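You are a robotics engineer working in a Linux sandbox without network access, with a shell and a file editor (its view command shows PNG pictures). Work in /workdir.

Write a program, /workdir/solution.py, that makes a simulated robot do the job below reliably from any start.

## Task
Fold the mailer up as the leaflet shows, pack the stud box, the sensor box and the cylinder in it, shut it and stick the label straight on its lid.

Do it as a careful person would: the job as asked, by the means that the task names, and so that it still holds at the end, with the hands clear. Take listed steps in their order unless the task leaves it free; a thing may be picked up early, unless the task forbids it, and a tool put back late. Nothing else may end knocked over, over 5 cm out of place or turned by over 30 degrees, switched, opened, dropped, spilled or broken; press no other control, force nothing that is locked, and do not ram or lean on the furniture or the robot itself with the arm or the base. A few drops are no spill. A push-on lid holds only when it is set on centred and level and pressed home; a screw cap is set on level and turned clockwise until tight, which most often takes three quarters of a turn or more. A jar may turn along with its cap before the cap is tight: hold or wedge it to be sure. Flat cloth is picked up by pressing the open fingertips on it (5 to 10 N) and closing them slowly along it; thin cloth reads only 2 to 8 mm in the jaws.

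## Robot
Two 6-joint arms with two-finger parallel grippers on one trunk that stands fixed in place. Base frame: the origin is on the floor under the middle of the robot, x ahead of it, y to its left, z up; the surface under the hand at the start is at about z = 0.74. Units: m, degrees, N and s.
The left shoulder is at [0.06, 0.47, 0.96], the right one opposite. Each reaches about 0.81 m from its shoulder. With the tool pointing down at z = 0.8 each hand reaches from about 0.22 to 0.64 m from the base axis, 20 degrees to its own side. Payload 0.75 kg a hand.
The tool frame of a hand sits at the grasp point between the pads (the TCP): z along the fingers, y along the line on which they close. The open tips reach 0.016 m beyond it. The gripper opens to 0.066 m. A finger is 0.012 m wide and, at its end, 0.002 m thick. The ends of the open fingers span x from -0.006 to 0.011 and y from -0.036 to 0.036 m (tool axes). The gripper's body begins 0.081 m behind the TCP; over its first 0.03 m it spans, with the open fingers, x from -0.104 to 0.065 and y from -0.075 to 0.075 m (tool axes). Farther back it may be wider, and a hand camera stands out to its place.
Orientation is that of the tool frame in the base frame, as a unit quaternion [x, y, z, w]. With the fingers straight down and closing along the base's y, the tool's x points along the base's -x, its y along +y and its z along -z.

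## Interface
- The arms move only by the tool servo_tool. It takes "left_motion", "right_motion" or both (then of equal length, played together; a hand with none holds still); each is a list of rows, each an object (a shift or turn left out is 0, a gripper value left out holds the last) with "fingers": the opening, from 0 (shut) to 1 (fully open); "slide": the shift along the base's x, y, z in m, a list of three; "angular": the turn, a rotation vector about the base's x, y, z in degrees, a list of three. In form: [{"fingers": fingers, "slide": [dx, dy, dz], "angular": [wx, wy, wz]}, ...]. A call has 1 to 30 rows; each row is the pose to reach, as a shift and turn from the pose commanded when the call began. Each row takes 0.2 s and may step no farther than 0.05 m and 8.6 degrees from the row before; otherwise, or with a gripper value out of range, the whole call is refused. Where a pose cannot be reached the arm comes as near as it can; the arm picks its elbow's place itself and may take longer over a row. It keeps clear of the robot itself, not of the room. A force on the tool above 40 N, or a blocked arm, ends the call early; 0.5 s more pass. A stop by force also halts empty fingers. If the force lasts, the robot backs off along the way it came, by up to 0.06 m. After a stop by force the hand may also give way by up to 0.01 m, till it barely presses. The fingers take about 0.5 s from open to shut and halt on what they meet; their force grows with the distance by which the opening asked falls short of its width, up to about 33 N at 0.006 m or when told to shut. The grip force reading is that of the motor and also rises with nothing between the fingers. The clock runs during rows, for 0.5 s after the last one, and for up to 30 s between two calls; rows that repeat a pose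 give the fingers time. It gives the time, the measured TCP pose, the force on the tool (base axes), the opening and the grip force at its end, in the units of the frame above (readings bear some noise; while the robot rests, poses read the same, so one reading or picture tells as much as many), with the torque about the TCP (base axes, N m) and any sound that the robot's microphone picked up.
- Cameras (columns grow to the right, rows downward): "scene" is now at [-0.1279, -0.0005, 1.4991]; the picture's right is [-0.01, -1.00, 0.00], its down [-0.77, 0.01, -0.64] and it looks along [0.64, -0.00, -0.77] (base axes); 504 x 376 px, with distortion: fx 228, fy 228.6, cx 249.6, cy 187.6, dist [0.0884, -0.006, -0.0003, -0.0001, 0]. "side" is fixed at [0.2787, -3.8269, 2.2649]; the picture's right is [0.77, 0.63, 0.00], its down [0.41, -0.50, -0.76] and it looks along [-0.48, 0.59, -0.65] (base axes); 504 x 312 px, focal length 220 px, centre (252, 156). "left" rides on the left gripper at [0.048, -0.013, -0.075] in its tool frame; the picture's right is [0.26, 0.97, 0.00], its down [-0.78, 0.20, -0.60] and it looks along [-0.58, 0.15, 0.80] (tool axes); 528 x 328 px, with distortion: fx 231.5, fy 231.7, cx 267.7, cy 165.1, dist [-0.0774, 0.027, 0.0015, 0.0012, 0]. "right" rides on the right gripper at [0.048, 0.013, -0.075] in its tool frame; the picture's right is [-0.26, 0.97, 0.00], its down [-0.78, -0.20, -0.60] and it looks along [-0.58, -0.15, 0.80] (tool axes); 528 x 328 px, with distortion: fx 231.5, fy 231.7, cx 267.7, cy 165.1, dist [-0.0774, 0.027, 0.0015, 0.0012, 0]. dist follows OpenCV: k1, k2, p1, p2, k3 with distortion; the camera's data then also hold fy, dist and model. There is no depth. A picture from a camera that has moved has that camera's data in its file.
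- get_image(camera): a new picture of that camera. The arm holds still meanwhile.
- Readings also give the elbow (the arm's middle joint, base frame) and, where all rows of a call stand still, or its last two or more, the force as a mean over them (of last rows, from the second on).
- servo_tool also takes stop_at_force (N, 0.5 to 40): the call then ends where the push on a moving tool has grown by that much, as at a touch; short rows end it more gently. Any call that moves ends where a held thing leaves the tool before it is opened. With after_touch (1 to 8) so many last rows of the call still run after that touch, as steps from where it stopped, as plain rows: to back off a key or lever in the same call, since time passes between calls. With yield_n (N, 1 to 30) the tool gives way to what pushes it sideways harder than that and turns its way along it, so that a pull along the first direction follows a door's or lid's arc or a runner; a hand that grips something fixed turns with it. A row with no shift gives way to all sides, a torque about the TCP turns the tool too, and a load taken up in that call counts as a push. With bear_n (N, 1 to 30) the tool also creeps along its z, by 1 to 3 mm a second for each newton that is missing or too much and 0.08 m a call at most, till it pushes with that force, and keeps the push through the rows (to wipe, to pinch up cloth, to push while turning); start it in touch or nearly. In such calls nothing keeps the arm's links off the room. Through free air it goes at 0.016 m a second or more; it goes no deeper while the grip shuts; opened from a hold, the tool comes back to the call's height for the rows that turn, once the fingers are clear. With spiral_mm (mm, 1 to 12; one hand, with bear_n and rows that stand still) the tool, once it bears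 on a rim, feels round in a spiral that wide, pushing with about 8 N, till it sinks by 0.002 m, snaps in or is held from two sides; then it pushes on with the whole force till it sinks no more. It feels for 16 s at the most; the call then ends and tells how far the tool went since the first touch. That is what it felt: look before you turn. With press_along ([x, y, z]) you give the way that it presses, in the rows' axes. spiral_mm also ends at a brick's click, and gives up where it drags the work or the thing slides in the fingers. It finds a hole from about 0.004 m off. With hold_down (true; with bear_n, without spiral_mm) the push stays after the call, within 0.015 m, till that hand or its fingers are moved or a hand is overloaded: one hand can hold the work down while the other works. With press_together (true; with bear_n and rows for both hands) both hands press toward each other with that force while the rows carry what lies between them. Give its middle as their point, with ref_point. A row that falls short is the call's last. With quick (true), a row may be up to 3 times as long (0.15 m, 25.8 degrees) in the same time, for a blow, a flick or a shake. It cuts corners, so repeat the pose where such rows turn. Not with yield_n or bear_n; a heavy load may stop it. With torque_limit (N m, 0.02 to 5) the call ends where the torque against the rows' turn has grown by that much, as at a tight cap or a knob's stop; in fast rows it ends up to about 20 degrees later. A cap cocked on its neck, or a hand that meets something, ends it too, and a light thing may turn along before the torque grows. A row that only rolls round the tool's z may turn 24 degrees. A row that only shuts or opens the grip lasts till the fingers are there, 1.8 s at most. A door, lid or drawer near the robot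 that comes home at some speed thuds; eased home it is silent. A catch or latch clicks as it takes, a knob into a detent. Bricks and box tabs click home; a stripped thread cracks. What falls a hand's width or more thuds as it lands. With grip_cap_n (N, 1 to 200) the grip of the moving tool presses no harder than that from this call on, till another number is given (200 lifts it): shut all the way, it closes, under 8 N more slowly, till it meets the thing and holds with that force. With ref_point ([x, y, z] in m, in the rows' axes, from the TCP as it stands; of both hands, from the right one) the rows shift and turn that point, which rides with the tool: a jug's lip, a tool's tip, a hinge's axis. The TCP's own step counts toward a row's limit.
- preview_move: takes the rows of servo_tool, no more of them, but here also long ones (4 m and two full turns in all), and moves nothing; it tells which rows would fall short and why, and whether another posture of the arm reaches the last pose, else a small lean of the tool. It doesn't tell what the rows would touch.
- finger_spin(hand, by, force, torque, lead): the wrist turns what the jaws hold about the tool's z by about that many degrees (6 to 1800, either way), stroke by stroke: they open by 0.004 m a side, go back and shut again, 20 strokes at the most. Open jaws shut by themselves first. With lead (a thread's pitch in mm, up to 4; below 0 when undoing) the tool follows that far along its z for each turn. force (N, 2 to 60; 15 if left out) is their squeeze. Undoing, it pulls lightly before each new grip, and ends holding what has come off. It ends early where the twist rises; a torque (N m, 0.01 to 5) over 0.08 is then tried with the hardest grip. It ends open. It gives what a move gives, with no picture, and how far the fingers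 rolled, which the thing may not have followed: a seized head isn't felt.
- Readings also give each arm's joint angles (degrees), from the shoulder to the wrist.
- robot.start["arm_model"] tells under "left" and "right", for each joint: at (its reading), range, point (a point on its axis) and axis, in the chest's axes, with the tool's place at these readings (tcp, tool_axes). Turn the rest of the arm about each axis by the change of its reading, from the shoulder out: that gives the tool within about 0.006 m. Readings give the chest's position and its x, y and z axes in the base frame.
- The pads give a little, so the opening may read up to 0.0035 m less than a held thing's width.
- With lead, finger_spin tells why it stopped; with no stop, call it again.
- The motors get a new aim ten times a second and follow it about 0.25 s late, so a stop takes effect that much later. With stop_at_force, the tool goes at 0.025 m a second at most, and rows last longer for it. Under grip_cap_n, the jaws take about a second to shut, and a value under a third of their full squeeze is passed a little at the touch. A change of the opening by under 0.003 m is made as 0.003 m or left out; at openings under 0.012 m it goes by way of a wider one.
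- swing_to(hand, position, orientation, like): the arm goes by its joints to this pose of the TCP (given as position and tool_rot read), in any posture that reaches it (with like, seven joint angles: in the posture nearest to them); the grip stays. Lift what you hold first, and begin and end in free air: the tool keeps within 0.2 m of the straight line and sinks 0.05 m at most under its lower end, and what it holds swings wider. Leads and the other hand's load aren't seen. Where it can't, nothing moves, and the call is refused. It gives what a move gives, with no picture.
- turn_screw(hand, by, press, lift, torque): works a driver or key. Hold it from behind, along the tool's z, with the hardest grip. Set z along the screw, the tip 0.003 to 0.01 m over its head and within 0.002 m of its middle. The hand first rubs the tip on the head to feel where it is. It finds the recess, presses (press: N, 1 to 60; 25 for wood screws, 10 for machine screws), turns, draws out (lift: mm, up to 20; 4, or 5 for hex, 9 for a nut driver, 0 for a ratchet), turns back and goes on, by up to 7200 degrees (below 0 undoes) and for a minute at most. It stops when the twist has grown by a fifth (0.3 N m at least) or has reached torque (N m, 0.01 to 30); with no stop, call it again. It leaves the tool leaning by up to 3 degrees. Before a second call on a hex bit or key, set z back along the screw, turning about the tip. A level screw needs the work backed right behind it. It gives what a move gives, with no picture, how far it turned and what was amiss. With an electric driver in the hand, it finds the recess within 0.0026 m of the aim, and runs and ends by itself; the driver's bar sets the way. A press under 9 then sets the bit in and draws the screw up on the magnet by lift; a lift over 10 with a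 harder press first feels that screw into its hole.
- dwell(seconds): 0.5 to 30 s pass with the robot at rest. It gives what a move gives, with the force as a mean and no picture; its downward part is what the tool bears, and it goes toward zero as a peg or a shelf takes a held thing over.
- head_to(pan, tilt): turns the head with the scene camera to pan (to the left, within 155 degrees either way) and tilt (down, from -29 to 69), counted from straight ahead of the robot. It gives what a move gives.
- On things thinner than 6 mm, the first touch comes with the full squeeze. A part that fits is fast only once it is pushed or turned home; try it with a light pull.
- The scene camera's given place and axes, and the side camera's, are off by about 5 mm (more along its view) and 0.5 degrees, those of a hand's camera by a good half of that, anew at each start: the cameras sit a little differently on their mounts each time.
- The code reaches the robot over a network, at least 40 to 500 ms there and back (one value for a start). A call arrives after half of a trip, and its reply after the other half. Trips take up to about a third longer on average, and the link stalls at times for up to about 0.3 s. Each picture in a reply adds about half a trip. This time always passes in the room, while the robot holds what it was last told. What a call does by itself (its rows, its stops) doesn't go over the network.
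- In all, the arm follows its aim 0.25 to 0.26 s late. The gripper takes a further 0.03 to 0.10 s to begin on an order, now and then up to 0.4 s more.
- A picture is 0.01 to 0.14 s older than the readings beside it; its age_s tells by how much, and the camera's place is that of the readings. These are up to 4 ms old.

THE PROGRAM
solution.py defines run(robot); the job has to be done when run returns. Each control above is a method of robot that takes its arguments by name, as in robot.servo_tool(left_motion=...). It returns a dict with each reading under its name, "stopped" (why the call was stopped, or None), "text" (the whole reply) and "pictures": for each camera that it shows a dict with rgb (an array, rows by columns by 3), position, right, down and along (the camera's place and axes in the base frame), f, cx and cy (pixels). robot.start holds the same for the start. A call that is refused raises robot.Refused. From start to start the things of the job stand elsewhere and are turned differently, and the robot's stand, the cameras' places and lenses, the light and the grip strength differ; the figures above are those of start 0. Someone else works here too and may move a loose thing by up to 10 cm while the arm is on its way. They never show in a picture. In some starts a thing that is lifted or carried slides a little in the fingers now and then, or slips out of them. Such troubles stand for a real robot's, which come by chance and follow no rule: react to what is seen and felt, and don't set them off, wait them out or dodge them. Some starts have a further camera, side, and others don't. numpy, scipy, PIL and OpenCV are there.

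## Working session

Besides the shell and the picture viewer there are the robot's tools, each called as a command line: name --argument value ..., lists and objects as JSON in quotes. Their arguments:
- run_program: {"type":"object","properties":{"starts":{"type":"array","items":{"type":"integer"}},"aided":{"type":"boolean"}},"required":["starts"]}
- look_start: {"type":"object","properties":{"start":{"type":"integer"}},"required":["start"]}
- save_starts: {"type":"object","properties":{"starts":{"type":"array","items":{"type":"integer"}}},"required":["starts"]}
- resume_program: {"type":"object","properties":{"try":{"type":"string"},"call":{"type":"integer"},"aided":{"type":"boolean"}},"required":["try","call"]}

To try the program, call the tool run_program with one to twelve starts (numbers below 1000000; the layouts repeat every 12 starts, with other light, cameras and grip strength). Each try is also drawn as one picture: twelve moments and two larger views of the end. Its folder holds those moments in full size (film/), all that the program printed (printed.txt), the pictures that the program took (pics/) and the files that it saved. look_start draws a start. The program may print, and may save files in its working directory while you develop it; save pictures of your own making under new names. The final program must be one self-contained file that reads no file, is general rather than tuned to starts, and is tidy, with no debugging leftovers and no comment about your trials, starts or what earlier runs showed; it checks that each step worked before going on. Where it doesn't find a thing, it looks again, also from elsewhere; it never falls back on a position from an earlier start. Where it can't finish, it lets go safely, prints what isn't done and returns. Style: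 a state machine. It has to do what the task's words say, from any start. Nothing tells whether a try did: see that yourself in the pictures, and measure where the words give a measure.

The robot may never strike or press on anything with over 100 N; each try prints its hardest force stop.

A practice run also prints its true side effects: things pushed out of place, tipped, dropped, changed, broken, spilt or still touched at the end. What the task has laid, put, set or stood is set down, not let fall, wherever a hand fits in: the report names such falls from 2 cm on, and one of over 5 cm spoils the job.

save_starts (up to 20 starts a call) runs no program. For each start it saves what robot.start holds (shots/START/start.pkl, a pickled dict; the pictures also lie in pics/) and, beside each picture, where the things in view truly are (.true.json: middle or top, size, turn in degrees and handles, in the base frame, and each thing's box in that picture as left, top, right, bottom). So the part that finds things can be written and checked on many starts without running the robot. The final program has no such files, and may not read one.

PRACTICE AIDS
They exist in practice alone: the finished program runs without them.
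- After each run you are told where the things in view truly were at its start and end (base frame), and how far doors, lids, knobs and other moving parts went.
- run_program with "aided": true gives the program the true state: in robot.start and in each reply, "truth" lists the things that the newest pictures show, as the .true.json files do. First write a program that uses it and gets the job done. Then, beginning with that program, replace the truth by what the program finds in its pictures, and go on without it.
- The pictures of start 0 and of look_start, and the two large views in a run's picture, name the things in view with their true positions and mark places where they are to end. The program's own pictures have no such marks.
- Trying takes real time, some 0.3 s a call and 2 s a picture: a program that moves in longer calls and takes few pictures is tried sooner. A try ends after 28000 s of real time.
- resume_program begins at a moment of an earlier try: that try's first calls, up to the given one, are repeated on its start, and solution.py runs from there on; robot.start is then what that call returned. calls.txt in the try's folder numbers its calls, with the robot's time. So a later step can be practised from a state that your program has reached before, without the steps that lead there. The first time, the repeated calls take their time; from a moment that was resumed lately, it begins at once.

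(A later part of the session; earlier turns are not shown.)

```bash
cd /workdir; cat src/40_survey.py src/45_eyes.py src/50_hand.py src/60_fold.py
```

```text
def survey_poses(side, place):
    """Poses from which a hand camera sees much of the flat blank, with the wrist held in different ways."""
    s = SIGN[side]
    middle = Place(np.clip(place.x, 0.30, 0.36), s * max(s * place.y, -0.05), 0)
    return [middle.pose([x, s * y, z], attitude(s * yaw, 0, s * lean)) for x, y, z, yaw, lean in
            ((0, 150, 125, -90, 0), (90, 110, 105, -135, 5), (10, 110, 85, -85, 30), (0, 60, 60, -60, 15),
             (-30, 70, 80, -5, 30))]


# ---------------------------------------------------------------- keeping track of the things

class Eyes:
    """Takes pictures and brings the bench's beliefs up to date."""

    def __init__(self, hands, bench):
        self.hands, self.bench = hands, bench
        self.balances, self.scene_error = {}, np.zeros(6)

    def shoot(self, name):
        picture = self.hands.robot.get_image(camera=name)['pictures'][name]
        if name not in self.balances:
            self.balances[name] = View(picture, self.hands.arms, name).bench_balance()
        view = View(picture, self.hands.arms, name, self.balances[name])
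        if name == 'scene':
            view.camera = nudged(view.given, self.scene_error)
        return view

    def posed(self, place):
        return mailer_frames(place, self.bench.folds)

    def find_blank(self, views):
        """Seeks the mailer all over the bench."""
        share, place = MAILER.seek(self.posed, Place(0.36, 0.08, 0), views, (180, 240), 8, np.arange(-72, 73, 4))
        if share < 0.35:
            raise Trouble('the mailer is not to be seen')
        return MAILER.refine(self.posed, place, views, (10, 6, 4, 3))

    def calibrate(self, views):
        """Finds the errors of the arms and cameras from many views of the mailer at rest."""
        arms, place = self.hands.arms, self.bench.mailer.place
        mounts = {side: fit_mount([view for view in views if view.name == side]) for side in SIDES}
        for rough in (True, False):
            sightings = []
            for view in views:
                (c, R), weights, match = fit_camera(view, self.posed(place), rough)
                sightings += [(view, (place.local(c), place.R.T @ R), weights)] * (match > 25)
            if min(sum(view.name == side for view, _, _ in sightings) for side in SIDES) < 3:
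                raise Trouble('the hand cameras do not see the mailer')
            cals, self.scene_error, place = fit_errors(arms, self.scene_error, sightings, place, mounts)
            for side in SIDES:
                arms[side].cal = cals[side].copy()
            for view in views:
                view.camera = view.arm.camera(view.q) if view.arm else nudged(view.given, self.scene_error)
        self.bench.mailer.place = place

    def see_mailer(self, expected):
        """Finds the mailer's place and folds; `expected` gives the folds that should just have changed."""
        bench, views = self.bench, [self.shoot(name) for name in ('scene', *SIDES)]
        colours = [view.colour('card') for view in views]

        def match(place, folds):
            frames = mailer_frames(place, folds)
            return sum(MAILER.match(frames, view, colour) for view, colour in zip(views, colours))

        guesses, before, hoped = [], dict(bench.folds), {**bench.folds, **expected}
        for folds in (hoped, before) if expected else (before,):
            pose = functools.partial(mailer_frames, folds=folds)
            found = MAILER.seek(pose, bench.mailer.place, views[:1], (120, 120), 6, np.arange(-40, 41, 4))[1]
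            for place, trust in ((bench.mailer.place, 12), (found, 0)):
                place = MAILER.refine(pose, place, views, (8, 5, 3))
                guesses.append((match(place, folds) + trust, place, folds))
        _, place, folds = max(guesses, key=lambda guess: guess[0])

        def doubt(name, angle):
            return min(abs(angle - hoped[name]), abs(angle - before[name]) + 8) / 12

        for steps in (np.arange(-45, 46, 5), np.arange(-18, 19, 3)):
            for name in [name for name in PANELS if name in expected and 'top' not in name]:
                tried = [{**folds, name: folds[name] + step} for step in steps]
                if name == 'back':
                    tried += [{**option, 'lid': folds['lid'] - step} for option, step in zip(tried, steps)]
                folds = max(tried, key=lambda option: match(place, option) - doubt(name, option[name]))
        loose = [name for name in PANELS if name in expected or abs(folds[name]) > 4 and name not in bench.locked]

        def unpack(x):
            return place.shifted(*x[:3]), {**folds, **dict(zip(loose, x[3:]))}

        x = MAILER.fit(lambda x: mailer_frames(*unpack(x)), [0, 0, 0] + [folds[name] for name in loose],
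                       [0.005, 0.005, 3] + [8 if name in expected else 3 for name in loose], views, (7, 4, 3, 2))[0]
        place, folds = unpack(x)
        if match(place, folds) < 25:
            raise Trouble('the mailer is not to be seen')
        bench.mailer.place = place
        bench.folds.update(folds)

    def find_item(self, name, views, around=None):
        """Seeks an item near a place or all over the bench. Gives its place, or None."""
        shape, others = ITEM_SHAPES[name], self.bench.blocks(without=[name, 'bench', 'deck', *PANELS])
        views = [view.without(others.values()) for view in views]
        if around:
            share, place = shape.seek(shape.at, around, views, (24, 24), 4, np.arange(-24, 25, 6))
        else:
            share, place = shape.seek(shape.at, Place(0.43, 0.25, 0), views, (260, 380), 5, np.arange(-90, 90, 10))
        if share < 0.3:
            return None
        return shape.refine(shape.at, place, views, (6, 4, 2, 2))

    def find_label(self, views, around, reach, rise=0.0):
        """Seeks the label at the height of a place and within reach of it. Gives its place, or None."""
        views = [view.without([self.bench.blocks()['leaflet']]) for view in views] if reach > 30 else views
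        share, place = LABEL_SHAPE.seek(LABEL_SHAPE.at, around, views, (reach, reach), 4, np.arange(-1, 1.01, 1 / 12) * min(reach, 60))
        return LABEL_SHAPE.refine(LABEL_SHAPE.at, place, views, (6, 4, 2, 2), rise) if share > 0.3 else None


# ---------------------------------------------------------------- hands at a thing

NO_LOAD = np.zeros(3)
OUTWARD = np.array([0.0, 1.0])
MIRROR = {side: np.diag([1.0, SIGN[side], 1.0]) for side in SIDES}


def pad(axes, toward, opening):
    """The tip of the pad, in the tool frame, of the finger that lies toward a direction."""
    return TIP + [0, np.sign(axes[:, 1] @ np.r_[toward, 0][:3]) * opening * MM / 2, 0]


class Hand:
    """One hand, or both alike, moved in the frame of a thing: in mm, mirrored so that Y points to the hand's side."""

    def __init__(self, hands, bench, thing, *sides):
        self.hands, self.bench, self.thing, self.sides = hands, bench, thing, sides
        self.side, self.arm = sides[0], hands[sides[0]]

    def at(self, thing):
        return Hand(self.hands, self.bench, thing, *self.sides)

    def pose(self, point, axes, at=TIP, side=None):
        m = MIRROR[side or self.side]
        return self.thing.place.pose(m @ point, m @ axes @ m, m @ at)

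    def where(self, at=TIP):
        m = MIRROR[self.side]
        return m @ self.thing.place.local(self.arm.tip(m @ at))

    def axes(self):
        m = MIRROR[self.side]
        return m @ self.thing.place.R.T @ self.arm.pose(self.arm.goal)[1] @ m

    def opening(self):
        return min(self.hands[side].width for side in self.sides) / MM

    def play(self, plans, openings=None, load=None, **options):
        fingers = None if openings is None else dict.fromkeys(plans, np.asarray(openings) * MM)
        loads = None if load is None else {s: np.asarray(load, float) @ MIRROR[s] @ self.thing.place.R.T for s in plans}
        self.hands.play(plans, fingers, loads, **options)

    def stay(self, rows, **options):
        self.play({side: [self.hands[side].goal] * rows for side in self.sides}, **options)

    def trace(self, steps, at, speed):
        return self.hands.trace({s: [self.pose(step[0], step[1], at, s) for step in steps] for s in self.sides}, speed * MM)

    def go(self, *steps, at=TIP, opening=None, speed=120, **options):
        """Moves the tool's point `at` through (point, tool axes) steps, bearing a load or loads in turn."""
        self.play(self.trace(steps, at, speed)[0], opening, **options)

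    def sweep(self, *steps, speed=60, **options):
        """Moves through (point, tool axes, opening) steps, with the fingers keeping pace."""
        plans, counts = self.trace(steps, TIP, speed)
        openings = np.interp(np.arange(1, sum(counts) + 1), np.cumsum([0] + counts), [self.opening()] + [s[2] for s in steps])
        self.play(plans, openings, **options)

    def shift(self, *shifts, opening=None, speed=120, **options):
        """Moves through shifts from where the hand is meant to be, without turning."""
        paths = {}
        for side in self.sides:
            p, R = self.hands[side].pose(self.hands[side].goal)
            paths[side] = [(p + self.thing.place.R @ MIRROR[side] @ shift * MM, R) for shift in shifts]
        self.play(self.hands.trace(paths, speed * MM)[0], opening, **options)

    def back_off(self, distance, **options):
        self.shift(-distance * self.axes()[:, 2], **options)

    def travel(self, point, axes, opening=None, at=TIP, **options):
        """Goes through free air, round whatever is in the way."""
        for side in self.sides:
            self.travel_to(side, self.pose(point, axes, at, side), opening, **options)

    def travel_to(self, side, pose, opening=None, **options):
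        arm = self.hands[side]
        goal = arm.reach(*pose)
        if goal is None:
            raise Trouble('the %s hand cannot reach %s' % (side, np.round(pose[0], 3)))
        router = Router(self.hands, side, self.bench.blocks(), max(arm.width, (opening or 0) * MM))
        self.play({side: router.route(arm.goal, goal)}, opening, **options)

    def grip(self, opening, cap=200, rows=0):
        """Sets the opening: at once, or little by little over so many rows."""
        self.stay(max(rows, 3), openings=np.linspace(self.opening(), opening, rows + 1)[1:] if rows else opening, grip_cap_n=cap)

    def settle(self):
        self.hands.settle(self.sides)

    def press(self, load):
        """From a pose that just touches: bears on the work with a force, without sliding."""
        self.stay(3, load=load)

    def relax(self):
        """Takes the load off where the hand is."""
        self.play({side: [self.hands[side].q.copy()] for side in self.sides}, load=NO_LOAD)

    def pin(self, x, y, axes, opening, load=(0, 0, -10)):
        """Pins the card to the bench with the fingertips."""
        self.go(([x, y, 30], axes), ([x, y, 12], axes), opening=opening)
        self.settle()
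        self.go(([x, y, CARD + 1], axes), speed=30)
        self.press(load)

    def let_go(self, *shifts):
        self.relax()
        self.shift([0, 0, 8], *shifts)

    def lift_edge(self, edge, outward, axes, opening, steps, loads):
        """Slides a fingertip along the bench against an edge of the card, and carries that edge through the steps.

        The pull of the bench is eased off slowly, so that the finger is hard against the edge before it rises."""
        edge, out, at = np.r_[edge, 0], np.r_[outward, 0], pad(axes, outward, opening)
        self.travel(edge + 6 * out + [0, 0, 50], axes, opening, at)
        self.go((edge + 6 * out + [0, 0, 9], axes), at=at)
        self.settle()
        self.go((edge + 6 * out, axes), at=at, speed=20, load=[NO_LOAD, [0, 0, -3]])
        self.go((edge - out, axes), at=at, speed=12, load=[*loads[0][:2], -3])
        self.go(steps[0], at=at, load=loads[0], stride=1.2 * MM)
        found = out * np.clip((self.where(at) - steps[0][0]) @ out, -4, 4)
        self.go(*[(point + found, axes) for point, axes in steps[1:]], at=at, speed=50, load=loads[1:])


# ---------------------------------------------------------------- folding the end walls

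AHEAD = np.array([1.0, 0.0])
BACK_FOOT = np.array([56.5, 86, CARD / 2])        # points on the creases of the flat blank
LID_HINGE = np.array([119.5, 100, CARD / 2])
FRONT_FOOT = np.array([-56.5, -52, CARD / 2])


def strut(outward, angles, push, lift):
    """The loads with which a fingertip carries a caught edge round its crease."""
    return np.array([polar(NO_LOAD, outward, -push, a) + polar(NO_LOAD, outward, lift, a + 90) for a in angles])


def lift_lid(hand):
    """Catches the flat lid at its corner and bends it up, so that it stays clear of the bench."""
    edge, outward, axes = np.array([218.5, 101]), unit([163, 58]), rot('z', 30) @ attitude(-90, 9, 12)
    at, angles = pad(axes, outward, 38), range(4, 77, 4)
    hand.lift_edge(edge, outward, axes, 38, [(polar(LID_HINGE, AHEAD, 97, a), rot('y', -0.2 * a) @ axes) for a in angles],
                   strut(AHEAD, angles, 8, 2) - [0, 2.5, 0])
    hand.go(*[(polar(LID_HINGE + [0, y, 0], AHEAD, r, a), rot('y', -15) @ axes) for r, a, y in ((99, 68, 1), (135, 68, 7))],
            at=at, load=[NO_LOAD] * 5)


def lid_axes(angle, steep=65, tilt=0):
    """Tool axes for a finger on either face of the lid, which stands at an angle to the bench."""
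    return rot('y', -angle) @ rot('z', -steep) @ rot('x', tilt) @ pointing([0, -1, 0], [-1, 0, 0])


def at_lid(back, lid, x=204, y=86, lift=0, twist=0, **slant):
    return on_panel('lid', {'back': back, 'lid': lid}, x, y, lift), lid_axes(back + lid - twist, **slant)


def pinch_lid(hand, lid):
    """Slips one finger under the lifted lid's corner and takes that corner by its faces."""
    hand.travel(*at_lid(0, lid, 235, 165, 70, steep=35, tilt=30), 66)
    hand.go(at_lid(0, lid, 230, 150, 10, steep=35, tilt=30), at_lid(0, lid, 205, 105, 10, steep=35, tilt=30),
            at_lid(8, 52, 205, 100, 25, steep=45, tilt=15), at_lid(15, 62, 203, 86, 15))
    hand.grip(0, rows=5)


def raise_back_wall(hand):
    """Pulls the pinched lid taut and tips it back, so that the wall under it swings up and over."""
    hand.go(*[(polar(BACK_FOOT, AHEAD, radius, angle), lid_axes(slope)) for angle, radius, slope in
              ((62, 148, 72), (66, 155, 55), (70, 155, 45), (74, 151, 40), (82, 140, 42))], speed=80)
    hand.go(at_lid(110, -60, twist=10), at_lid(128, -68, twist=5), at_lid(138, -72), speed=80)


def crease_back_wall(hand):
    """Bends the wall as far as its ears allow, so that it stays nearly upright."""
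    hand.go(at_lid(138, -72), speed=80)
    hand.go(at_lid(150, -84), speed=80, load=[0, 0, -10])
    hand.hands.dwell(10)
    hand.go(at_lid(138, -78), speed=80, load=NO_LOAD)
    hand.go(at_lid(120, -68), at_lid(102, -54), at_lid(88, -44), speed=80)
    hand.grip(45)
    hand.go(at_lid(88, -44, 210, 170))


def lift_front_wall(hand):
    """Catches the rim of the flat front wall and bends it up, so that it stays clear of the bench."""
    axes, angles = attitude(-92, -10, 4), range(4, 85, 4)
    at = pad(axes, -AHEAD, 42)
    hand.lift_edge([-119.5, -52], -AHEAD, axes, 42, [(polar(FRONT_FOOT, -AHEAD, 61, a), axes) for a in angles],
                   strut(-AHEAD, angles, 11, 3))
    hand.go(*[(polar(FRONT_FOOT, -AHEAD, r, a), axes) for r, a in ((61, 70), (62, 52), (74, 38), (90, 50))], at=at, load=[NO_LOAD] * 5)


def push_front_wall(hand, *steps, push=0.0):
    """Moves a fingertip round the front wall's crease, through (radius, angle) steps."""
    def touch(radius, angle):
        axes = attitude(*[np.interp(angle, [20, 100], ends) for ends in ((-90, -70), (-11, -32), (12, 15))])
        opening = np.interp(angle, [40, 110], [62, 18])
        return polar(FRONT_FOOT - [0, 20, 0], -AHEAD, radius, angle) + axes @ (TIP - pad(axes, -AHEAD, opening)) / MM, axes, opening

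    hand.sweep(*[touch(*step) for step in steps], speed=80, load=strut(-AHEAD, [a for _, a in steps], 0, push))


# ---------------------------------------------------------------- folding the side walls

SIDE_FOOT = np.array([0, 98.2, CARD / 2])
SIDE_RIDGE = np.array([0, 168.1, CARD / 2])


def on_inner_wall(outer, rolled, depth):
    """A point on the far face of the left inner wall, `depth` from its crease; `rolled` is both upper creases' sum."""
    top = min(0.7 * rolled, 90)
    return on_panel('left inner', {'left outer': outer, 'left top': top, 'left inner': rolled - top}, 0, 168.1 + depth, -2)


def fold_ear(hand, end, wall, wall_pushed):
    """Bends an ear far inward with the shut fingers, so that it stays in."""
    s, name = (1 if end == 'back' else -1), 'left %s ear' % end

    def touch(angle):
        folds = {end: np.interp(angle, [-20, 50, 120], [wall, *wall_pushed]), name: angle}
        return (on_panel(name, folds, s * 90, 135, -5),
                attitude(-90, np.interp(angle, [60, 150], [0, -8 * s]), np.interp(angle, [0, 60], [30 + 5 * s, 35])))

    point, axes = touch(-42)
    hand.travel(point + [0, 35, 30], axes, 0)
    hand.go((point + [0, 22, 0], axes), (point, axes))
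    hand.go(*[touch(a) for a in (-20, 0, 20, 40, 60, 75, 90, 105, 120, 130, 140, 152)], speed=80)
    hand.hands.dwell(3)
    point, axes = touch(65)
    hand.go(*[touch(a) for a in (130, 110, 90, 70)], (point + [0, 40, 25], axes), (point + [0, 45, 50], axes))


def astride(lean=0):
    """Tool axes for a finger on either side of a side wall, with the wrist leaning outward and away from the lid."""
    return rot('y', -12) @ attitude(0, 0, lean)


def upright_end_wall(hand, end, wall, ear):
    """Takes an end wall by its folded ear and presses that ear down on the floor, which stands the wall upright."""
    s, name = (1 if end == 'back' else -1), 'left %s ear' % end

    def at_ear(wall, ear, rise=0):
        axes = rot('y', s * (90 - wall) - 13 * (1 + s)) @ DOWN
        return on_panel(name, {end: wall, name: ear}, s * 88, 128) - rise * axes[:, 2], axes

    hand.travel(*at_ear(wall, ear, 50), 36)
    hand.settle()
    hand.go(at_ear(wall, ear))
    hand.sweep((*at_ear(wall, 90), 0), speed=5)
    hand.grip(0)
    if hand.opening() < 1:
        raise Trouble('the %s ear could not be gripped' % end)
    hand.go(at_ear((wall + 91) / 2, 90), at_ear(91, 90), speed=20, load=[NO_LOAD, [0, 0, -10]])


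def lift_inner_wall(hand):
    """Catches the rim of a flat inner wall and bends it up, so that it stays clear of the bench."""
    axes, centre, angles = attitude(0, 0, 11), SIDE_RIDGE - [0, 1.5, 0], range(4, 89, 4)
    at = pad(axes, OUTWARD, 42)
    hand.lift_edge([0, 230], OUTWARD, axes, 42, [(polar(centre, OUTWARD, 60.5, a), axes) for a in angles],
                   strut(OUTWARD, angles, 8, 2))
    hand.go(*[(polar(centre, OUTWARD, r, a), axes) for r, a in ((61, 78), (62, 65), (66, 50), (85, 48))], at=at, load=[NO_LOAD] * 5)


def pinch_inner_wall(hand, angle):
    """Takes the lifted inner wall by its faces."""
    axes, point = astride(25), polar(SIDE_RIDGE, OUTWARD, 35, angle + 6)
    opening = 2 * (polar(SIDE_RIDGE, OUTWARD, 62, angle) - point) @ axes[:, 1] + 18
    hand.travel(point - 55 * axes[:, 2], axes, opening)
    hand.settle()
    hand.go((point, axes))
    hand.sweep((polar(SIDE_RIDGE, OUTWARD, 35, 65), axes, 0), speed=15)


def crease_side_wall(hand):
    """Stands the side up by the pinched inner wall, then clamps the top strip and bends the crease under it."""
    hand.go(*[(polar(polar(SIDE_FOOT, OUTWARD, 69, a), OUTWARD, 35, 65 + a / 3.6), astride(25 - a / 3.6))
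              for a in range(10, 91, 10)], speed=70)
    hand.grip(0, cap=4)
    hand.go(([0, 98, 63], astride()), speed=40, load=[[0, 0, -6]] * 6)
    hand.grip(0)
    hand.go(*[(polar(SIDE_FOOT, OUTWARD, 63, a), astride(lean)) for a, lean in
              ((75, -3), (60, -6), (45, -9), (30, -12), (12, -15), (30, -12), (45, -9), (60, -6), (75, -3), (88, 0),
               (70, 5), (50, 10))], speed=70, load=[NO_LOAD] * 12)
    hand.grip(44)
    hand.back_off(85)


def roll_side_wall(hand):
    """One finger pushes the inner wall up and over while the other backs the outer wall."""
    def touch(outer, rolled, depth, lean, opening=None):
        axes, inner = astride(lean), on_inner_wall(outer, rolled, depth)
        opening = (100.2 - inner[1]) / axes[1, 1] if opening is None else opening
        return inner + axes[:, 1] * opening / 2, axes, opening

    point, axes, _ = touch(45, 50, 24, 30, 20)
    hand.travel(point + [0, 45, 60], axes, 20)
    hand.go((point + [0, 40, 0], axes))
    hand.sweep(*[touch(*step) for step in ((45, 50, 24, 30, 20), (60, 54, 24, 30, 30), (75, 58, 24, 30, 45), (88, 64, 24, 30, 50),
                                           (90, 76, 26, 30, 46), (90, 90, 29, 28), (90, 105, 32, 22), (90, 120, 34, 14),
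                                           (90, 135, 37, 7), (90, 148, 42, 0))])


def squeeze_side_wall(hand):
    """Squeezes the double wall low down, which brings its tabs over their slots."""
    hand.sweep(([0, 83, 17], astride(), 36), speed=30)
    hand.sweep(([0, 95, 17], astride(), 0), speed=12)


def wipe_side_wall(hand):
    """Strokes the lightly held double wall downward, which draws its tabs into their slots."""
    hand.grip(30)
    hand.go(([0, 95, 28], astride()))
    hand.settle()
    hand.grip(0, cap=6, rows=6)
    hand.go(([0, 95, 8], astride()), speed=20, load=[0, 0, -10])
    hand.relax()


def seat_side_wall(hand):
    """Presses on the top of the double wall, with the fingertips across it."""
    axes = attitude(-90, 0, -2)
    hand.grip(30)
    hand.go(([0, 95, 85], astride()))
    hand.go(([0, 93, 80], axes), opening=20)
    hand.settle()
    hand.go(([0, 93, 66], axes), speed=30)
    hand.press([0, 0, -15])
    hand.let_go([0, 0, 40])


def hold_side_wall(hand):
    """Takes a finished side wall by its faces."""
    hand.travel([0, 95, 100], astride(), 34)
    hand.go(([0, 95, 36], astride()))
    hand.settle()
    hand.grip(0, rows=5)
```

```bash
cd /workdir; cat src/65_pack.py src/70_shut.py src/75_label.py dev/harness.py
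```

```text
# ---------------------------------------------------------------- the things to pack

BERTHS = {'stud box': (-4, 0), 'sensor box': (52, -13), 'cylinder': (-56, 13)}     # Y in the mailer, and the hand's lean


def outline(name, place):
    """Points round the rim of an item, on the bench."""
    length, width, _ = ITEMS[name]
    return place.world([[x * length / 2, y * width / 2, 0] for x in (-1, -0.5, 0, 0.5, 1) for y in (-1, 0, 1)])


def distance_to_blank(name, place, mailer):
    return min(-cv2.pointPolygonTest(BLANK, (float(x), float(y)), True) for x, y, _ in mailer.local(outline(name, place)))


def distance_to_items(bench, name, place):
    others = {n: b for n, b in bench.blocks().items() if n in ITEMS and n != name}
    points = outline(name, place) + [0, 0, 8 * MM]
    return gaps(points, np.zeros(len(points)), others).min() / MM if others else np.inf


def choose_item_grasp(hand, name):
    """The room (m) of the best way to take an item by its long sides; the point along it, and the tool axes."""
    place, blocks = hand.thing.place, hand.bench.blocks(without=[name, 'bench'])
    best = (-np.inf, None, None)
    for yaw, lean, roll, x in itertools.product((0, 180), (0, -12, 12), (0, -11, 11), (0, -12, 12)):
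        axes = attitude(yaw, lean, roll)
        postures = [hand.arm.reach(*hand.pose([x, 0, z], axes)) for z in (7, 80)]
        if all(q is not None and -120 < np.degrees(q[5]) < 160 for q in postures):
            room = gaps(*hand.arm.spheres(postures, (ITEMS[name][1] + 15) * MM), blocks)[:, 1:].min()
            handiness = abs(wrap(place.angle + yaw)) / 90 + abs(lean) / 4 + abs(roll) + abs(x) / 3
            best = max(best, (min(room, 12 * MM) - handiness * 0.5 * MM, x, axes), key=lambda b: b[0])
    if best[1] is None:
        raise Trouble('the %s is out of reach' % name)
    return best


def cargo_spheres(name, x):
    length, width, _ = ITEMS[name]
    return np.array([(TIP[0] / MM - x + f * length / 2, y * (width / 2 - 8), 14, 12)
                     for f in (-0.85, -0.3, 0.3, 0.85) for y in (-1, 1)]) * MM


# ---------------------------------------------------------------- shutting the lid

def on_lid(lid, point, axes):
    """A point and tool axes that are given on the flat blank, as they are with the lid at an angle."""
    R, t = panel_frames({'back': 90, 'lid': lid})['lid']
    return R @ point + t, R @ axes


def beside(lean, tilt, yaw=0):
    """Tool axes on the flat blank: the wrist leans outward, then swings toward the flap."""
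    return rot('x', -lean) @ attitude(yaw, tilt)


WING_CREASE = np.array([185, 87, CARD / 2])
FLAP_CREASE = np.array([229.5, 55, CARD / 2])


def flap_pose(lid, flap, out=0):
    axes = rot('y', -flap) @ beside(90, 12 - flap / 12, 180)
    return on_lid(lid, polar(FLAP_CREASE, [1, 0], 40, flap) - out * axes[:, 2], axes)


def wedge(lid, flap, depth, out=0):
    """Fingers astride the edge between lid and flap, from the side; they hold the flap at the given angle."""
    axes, half = rot('y', 90 - flap / 2) @ beside(90, np.interp(lid, [-45, 20], [6, 22]), 180), np.radians(90 - flap / 2)
    point = polar([229.5, 62, CARD / 2], [1, 0], depth, 90 + flap / 2) - out * axes[:, 2]
    return (*on_lid(lid, point, axes), min(2 * (depth + 5) * np.tan(half) + CARD / np.cos(half), 66))


def fold_flap(hand, lid):
    """Takes the tuck flap from the side and bends it far over."""
    hand.travel(*flap_pose(lid, 0, 100), 60)
    hand.go(flap_pose(lid, 0))
    hand.grip(0, rows=5)
    if hand.opening() > 1:
        hand.go(*[flap_pose(lid, flap) for flap in (25, 50, 75, 100, 120, 138, 110, 75)])
    hand.grip(30)
    hand.back_off(100)


def bend_wings(hand, lid):
    """Takes flat wings by their faces and bends them till they stay half up."""
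    def wing(angle, radius=20, lean=None):
        return on_lid(lid, polar(WING_CREASE, OUTWARD, radius, angle), beside(90 - angle if lean is None else lean, 12))

    hand.travel(*wing(20, 130, 65), 60)
    hand.go(wing(10, 70, 65), wing(20, 22, 65), speed=100)
    hand.grip(0, rows=5)
    hand.go(*[wing(angle) for angle in (40, 60, 82, 60, 45)], speed=100)
    hand.grip(40)
    hand.go(wing(45, 100), speed=100)


def squeeze_wings(hand, lid):
    """Squeezes half-raised wings flat onto the lid; they spring back to upright."""
    def side(y, height):
        return on_lid(lid, [180, y, height], beside(88, 20))

    def over(angle):
        _, y, height = polar(WING_CREASE, OUTWARD, 38, angle)
        height = max(height + 1, 4)
        return (*side(y, (height - 3) / 2), height + 3)

    hand.travel(*side(175, 15), 32)
    hand.go(side(140, 10), speed=100)
    hand.sweep(*[over(angle) for angle in (45, 60, 90, 110, 130, 145, 160)], (*side(48, 3), 0))
    hand.hands.dwell(1)
    hand.sweep(over(150), over(120), over(90), (*side(135, 20), 45), (*side(185, 20), 45), speed=100)


def swing_lid(hand, lid):
    """Brings the lid over with the flap held in, till the flap's rim is behind the front wall."""
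    hand.travel(*wedge(lid - 2, 72, 12, 100)[:2], 66)
    hand.go(wedge(lid - 2, 72, 12)[:2])
    hand.sweep(*[wedge(*step) for step in ((lid, 75, 14), (-35, 85, 16), (-20, 95, 17), (0, 108, 17), (20, 116, 17),
                                           (35, 116, 17), (50, 116, 17), (60, 116, 17), (71, 112, 17))], speed=100)


def on_lid_top(lid):
    return on_lid(lid, [205, 25, -1], DOWN)[0], attitude(-90, 0, 25)


# ---------------------------------------------------------------- the label

LID_TOP = 66.0                                # height of the shut lid in mm
LABEL_GOAL = (0, -20)                         # where the leaflet shows the label's middle on the shut mailer
LABEL_GRIP = np.array([-28, 37, 0.0])         # where the fingertips take it, on the part that overhangs the feeder


class LabelGrasp:
    """A way to take the label from the hand's own side, with one finger over it and one under it."""

    def __init__(self, side, heading, pitch, flip):
        self.side, self.heading, self.pitch, self.flip = side, heading, pitch, flip
        self.point = LABEL_GRIP.copy()

    def step(self, height, pitch=None, back=0):
        """Point and tool axes in the label's frame."""
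        along = rot('z', -self.heading) @ rot('y', self.pitch if pitch is None else pitch) @ [1, 0, 0]
        return self.point + [0, 0, height] - back * along, pointing(along, self.flip * np.cross(along, [0, 0, 1]))

    def taking(self):
        return [self.step(75, back=42), self.step(75), self.step(135)]

    def laying(self):
        return [self.step(LID_TOP + height, pitch, back) for height, pitch, back in
                ((80, 10, 0), (45, 8, -4), (32, 8, -4), (22, 10, -2), (13, 14, 0), (5, 24, 0), (16, 24, 27), (55, 24, 75))]


def label_goal(mailer):
    return Place(*mailer.world([*LABEL_GOAL, 0])[:2], mailer.angle)


def choose_label_grasp(hands, bench):
    """The roomiest way to take the label that also lets it be laid on the lid."""
    blocks = bench.blocks(without=['label', 'deck', 'left base', 'right base', 'lid', 'flap'])
    goal, options = Thing(label_goal(bench.mailer.place)), []
    for grasp in [LabelGrasp(*g) for g in itertools.product(SIDES, range(40, 116, 5), (22, 30, 38), (1, -1))]:
        hand = Hand(hands, bench, bench.label, grasp.side)
        poses = [hand.pose(*s) for s in grasp.taking()]
        poses += [(p - [5 * MM, 0, 0], R) for p, R in poses[::-1]] + [hand.at(goal).pose(*s) for s in grasp.laying()[::2]]
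        postures = list(itertools.takewhile(lambda q: q is not None, (hand.arm.reach(*pose) for pose in poses)))
        if len(postures) == len(poses) and all(q[4] > np.radians(12) and max(abs(q[[3, 5]])) < np.radians(160) for q in postures):
            taking = gaps(*hand.arm.spheres(postures[:3], 24 * MM), blocks).min() / MM
            laying = gaps(*hand.arm.spheres(postures[6:], 0), blocks)[:, 10:].min() / MM
            if taking > 4 and laying > -2:
                options.append((min(taking, 9) + min(laying, 4) - abs(grasp.heading - 75) / 20 - grasp.pitch / 3
                                - 3 * (grasp.side == 'left') + grasp.flip / 2, grasp, postures[:6]))
    for _, grasp, postures in sorted(options, key=lambda option: -option[0]):
        if hands.allows(grasp.side, postures):
            return grasp
    raise Trouble('there is no way to take the label')


# ================= development harness
import pickle, os, time, traceback
np.set_printoptions(precision=1, suppress=True, linewidth=200)
TRUE={'back wall':'back','front wall':'front','lid':'lid','tuck flap':'flap','outer wall':'outer','wall top':'top','inner wall':'inner','lid wing':'wing'}
def short(n): return ''.join(w[0] for w in n.split()).capitalize() if ' ' in n else n[:2]
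LOG=[None]
def log(*a):
    if LOG[0] is None: LOG[0]=open('log.txt','w')
    print(*a,file=LOG[0],flush=True)
class Spy:
    def __init__(s,robot,n=0): s.r=robot; s.start=robot.start; s.Refused=robot.Refused; s.n=n; s.truth={}; s.fresh={}; s.note(robot.start); s.t=0
    def note(s,r):
        if 'truth' in r:
            s.fresh={t['name']:dict(t,n=s.n) for t in r['truth']}; s.truth.update(s.fresh)
        s.t=r.get('time_s',getattr(s,'t',0))
    def __getattr__(s,k):
        f=getattr(s.r,k)
        def g(**kw):
            s.n+=1; r=f(**kw); s.note(r)
            if 'text' in r:
                for l in r['text'].split('\n'):
                    if not l.startswith(('left_','right_','chest','head','time','taken','truth')) and 'allow a turn' not in l and 'would fall short' not in l: log('   [%d] %s'%(s.n,l[:170]))
            return r
        return g
OFF=[0,0]
def tplace(t,turn=0): return Place(t['centre'][0]+OFF[0],t['centre'][1]+OFF[1],wrap(t['yaw']+turn))
def tc(t): return np.array(t['centre'])+[*OFF,0]
def tfolds(truth):
    o={}
    for n,t in truth.items():
        if 'now' in t and n.startswith('mailer '):
            n=n[7:]; p=''
            if n.startswith(('left','right')): p,n=n.split(' ',1); p+=' '
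            o[p+TRUE.get(n,n)]=t['now']
    return o
LAST={}
def tell(job,tag=''):
    H=job.hands; spy=H.robot; place=job.mailer.place; s=''
    if place is None: return log(spy.n,tag)
    m=spy.fresh.get('mailer')
    if m: s='m(%.0f,%.0f,%.0f,a%.0f,t%.0f)'%(*place.local(tc(m)),wrap(m['yaw']+90-place.angle),m['tilt'])
    f=tfolds(spy.truth); ch={k:v for k,v in f.items() if abs(v-LAST.get(k,0))>=2}; LAST.update(ch)
    log('%d %s'%(spy.n,tag),s,' '.join('%s=%.0f'%(short(k),v) for k,v in sorted(ch.items())),'|',
          ' '.join('%s(%.0f,%.0f,%.0f)e(%.0f,%.0f,%.0f)f(%.0f,%.0f,%.0f)w%.0f'%(h[0],*place.local(H[h].tip()),*(H[h].miss()@place.R*1000),*(H[h].force@place.R),H[h].width*1000) for h in MOVED))
MOVED=[]
def dump(job,tag,views,extra=None):
    b=job.bench; spy=job.hands.robot
    P=lambda p:p and (p.x,p.y,p.angle)
    pickle.dump(dict(tag=tag,n=spy.n,views=views,truth=dict(spy.truth),mailer=P(b.mailer.place),folds=dict(b.folds),label=P(b.label.place),
        items={k:P(v.place) for k,v in b.items.items()},arms={h:(a.q,a.cal,a.width,a.load) for h,a in job.hands.arms.items()},extra=extra),open('see_%04d.pkl'%spy.n,'wb'))
def raw(job,camera):
    p=job.hands.robot.get_image(camera=camera)['pictures'][camera]
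    return (camera,{k:(np.asarray(v,np.uint8) if k=='rgb' else v) for k,v in p.items()},list(job.hands.robot.fresh))
class TrueEyes:
    """stands in for Eyes: takes the same pictures, but answers from the truth"""
    job=None
    def __init__(s,hands,bench): s.hands,s.bench=hands,bench; s.S=[]
    def things(s):
        t=s.hands.robot.truth
        for n in ITEMS:
            if n in t and n not in s.job.packed: s.bench.items[n].place=s.near(tplace(t[n]),s.bench.items[n].place)
    def near(s,p,old):
        a=old.angle if old else 0; return Place(p.x,p.y,a+wrap(p.angle-a,180))
    def see_bench(s):
        v=raw(s.job,'scene'); dump(s.job,'bench',[v]); t=s.hands.robot.truth
        s.bench.mailer.place=find_blank(View(v[1])); s.things(); s.bench.feeder=s.bench.label.place=tplace(t['label'],90)
    def sight(s,side):
        v=raw(s.job,side); dump(s.job,'sight',[v]); s.S.append((View(v[1],s.hands[side]),0))
    def calibrate(s):
        p=s.bench.mailer.place; out=calibrate(s.hands.arms,s.S,[p],[p]); s.S=[]; s.bench.mailer.place=out[0][0]; s.things()
        t=tplace(s.hands.robot.truth['mailer'],90); log('cal',p,out,t); OFF[:]=out[0][0].x-t.x,out[0][0].y-t.y; s.things()
    def see_all(s):
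        s.see_mailer([]); s.things()
    def see_mailer(s,parts):
        V=[raw(s.job,c) for c in ('left','right','scene')]; dump(s.job,'mailer',V,parts); tell(s.job,'SEE '+','.join(map(short,parts)))
        t=s.hands.robot.truth; s.bench.mailer.place=tplace(t['mailer'],90); seen={k for k,v in t.items() if v.get('n',0)>=s.hands.robot.n-5}
        s.bench.folds.update(tfolds({k:v for k,v in t.items() if k in seen}))
        miss=[p for p in parts if p not in tfolds({k:v for k,v in t.items() if k in seen})]
        if miss: log('    not in truth:',miss)
    def see_item(s,name,side):
        V=[raw(s.job,side)]; dump(s.job,'item',V,name); s.things(); log('   item',name,s.bench.items[name].place,name in V[0][2])
    def see_held_item(s,name):
        V=[raw(s.job,'left')]; dump(s.job,'helditem',V,name)
    def see_packed(s,name):
        V=[raw(s.job,'left')]; dump(s.job,'packed',V,name); t=s.hands.robot.truth[name]
        log('   packed',name,s.bench.mailer.place.local(tc(t)),wrap(t['yaw']-s.bench.mailer.place.angle,180),t['tilt'],name in V[0][2])
    def see_label(s,side=None):
        V=[raw(s.job,c) for c in ([side] if side else [])+['scene']]; dump(s.job,'label',V,side)
        s.bench.feeder=s.bench.label.place=tplace(s.hands.robot.truth['label'],90); log('   label',s.bench.label.place)
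    def see_held_label(s,grasp):
        V=[raw(s.job,c) for c in (grasp.side,'scene')]; dump(s.job,'held',V,vars(grasp)); t=s.hands.robot.truth['label']
        log('   held',vars(grasp),s.bench.label.place.local(tc(t)),t['yaw']+90-s.bench.label.place.angle,t['tilt'])
def freeze(o):
    if isinstance(o,(Place,Thing,Arm,Bench,LabelGrasp)): return ('@',type(o).__name__,freeze(vars(o)))
    if isinstance(o,dict): return {k:freeze(v) for k,v in o.items()}
    if isinstance(o,list): return [freeze(v) for v in o]
    return o
def thaw(o):
    if isinstance(o,tuple) and len(o)==3 and isinstance(o[0],str) and o[0]=='@':
        x=object.__new__(globals()[o[1]]); vars(x).update(thaw(o[2])); return x
    if isinstance(o,dict): return {k:thaw(v) for k,v in o.items()}
    if isinstance(o,list): return [thaw(v) for v in o]
    return o
def save(job,state):
    keep={k:v for k,v in vars(job).items() if k not in('hands','bench','eyes','mailer','folds','left','right','both')}
    eyes={k:v for k,v in vars(job.eyes).items() if k not in('hands','bench','S','sightings')}
    pickle.dump(freeze(dict(state=state,n=job.hands.robot.n,arms=job.hands.arms,bench=job.bench,keep=keep,eyes=eyes,clicks=job.hands.clicks,off=OFF,truth=job.hands.robot.truth,sig=sig(job.hands.reply))),open('ck_%04d.pkl'%job.hands.robot.n,'wb'))
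def sig(r): return tuple(r['left_position'])+tuple(r['right_position'])
def make(robot,eyes):
    """a job, from the checkpoint that matches the moment if there is one"""
    import glob
    global Eyes
    if eyes: Eyes=eyes
    job=Job(Spy(robot)); state='survey'; TrueEyes.job=job
    if robot.start.get('time_s',1)>0.5 and RESUME:
        fs=['/workdir/runs/%s/ck_%04d.pkl'%r for r in RESUME]
        for f in [min(fs,key=lambda f:np.abs(np.subtract(pickle.load(open(f,'rb'))['sig'],sig(robot.start))).sum())]:
            log('resumed',f); d=thaw(pickle.load(open(f,'rb'))); state=d['state']; job.hands.robot.n=d['n']; job.hands.clicks=d['clicks']; OFF[:]=d.get('off',[0,0]); job.troubles={}
            job.hands.robot.truth={**d['truth'],**job.hands.robot.truth}
            for h in SIDES: vars(job.hands[h]).update(vars(d['arms'][h]))
            b=d['bench']; job.mailer.place=b.mailer.place; job.folds.update(b.folds)
            vars(job.bench).update({k:v for k,v in vars(b).items() if k not in('mailer','folds')}); vars(job).update(d['keep']); vars(job.eyes).update(d['eyes'])
    play=Hands.play
    def played(self,plans,*a,**k):
        MOVED[:]=list(plans); who=[f.name for f in traceback.extract_stack()[:-1] if f.name not in('play','played','stay','<lambda>','go','move','shift')][-2:]
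        w=''
        if job.mailer.place:
            B=job.bench.blocks(['bench','label',*PANELS])
            for h,plan in plans.items():
                g=gaps(*self[h].spheres(plan,self[h].width),B).min((0,1))
                w+=''.join(' !%s:%s %.0f'%(h[0],n,x*1000) for n,x in zip(B,g) if x<-.004 and not (n in ITEMS and ('item' in ''.join(who) or 'room' in ''.join(who) or 'pack' in ''.join(who))))
        try: play(self,plans,*a,**k)
        finally:
            if self.stops: MOVED[:]=SIDES
            if w or 'settle' not in who: tell(job,'.'.join(who)+w)
    Hands.play=played
    return job,state
RESUME=None
def drive(job,state,stop='done',retry=('make room','pack'),begin=None):
    state=begin or state; path=[]; t0=time.time()
    try:
        while state not in('done',stop):
            save(job,state); log('=== %s call %d t=%.0f'%(state,job.hands.robot.n,job.hands.robot.t)); path.append('%s@%d'%(state,job.hands.robot.n))
            if len(path)>40: raise Trouble('loop')
            state=job.step(state) if retry and (retry is True or state in retry) else getattr(job,state.replace(' ','_'))()
        save(job,state); path.append('%s@%d'%(state,job.hands.robot.n))
    except Exception as e:
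        log(traceback.format_exc()); path.append('FAIL@%d %r'%(job.hands.robot.n,e))
        for c in ('scene','left','right'): job.hands.robot.get_image(camera=c)
    print(' '.join(path[-4:]),'t=%.0f real=%.0f'%(job.hands.robot.t,time.time()-t0))
```

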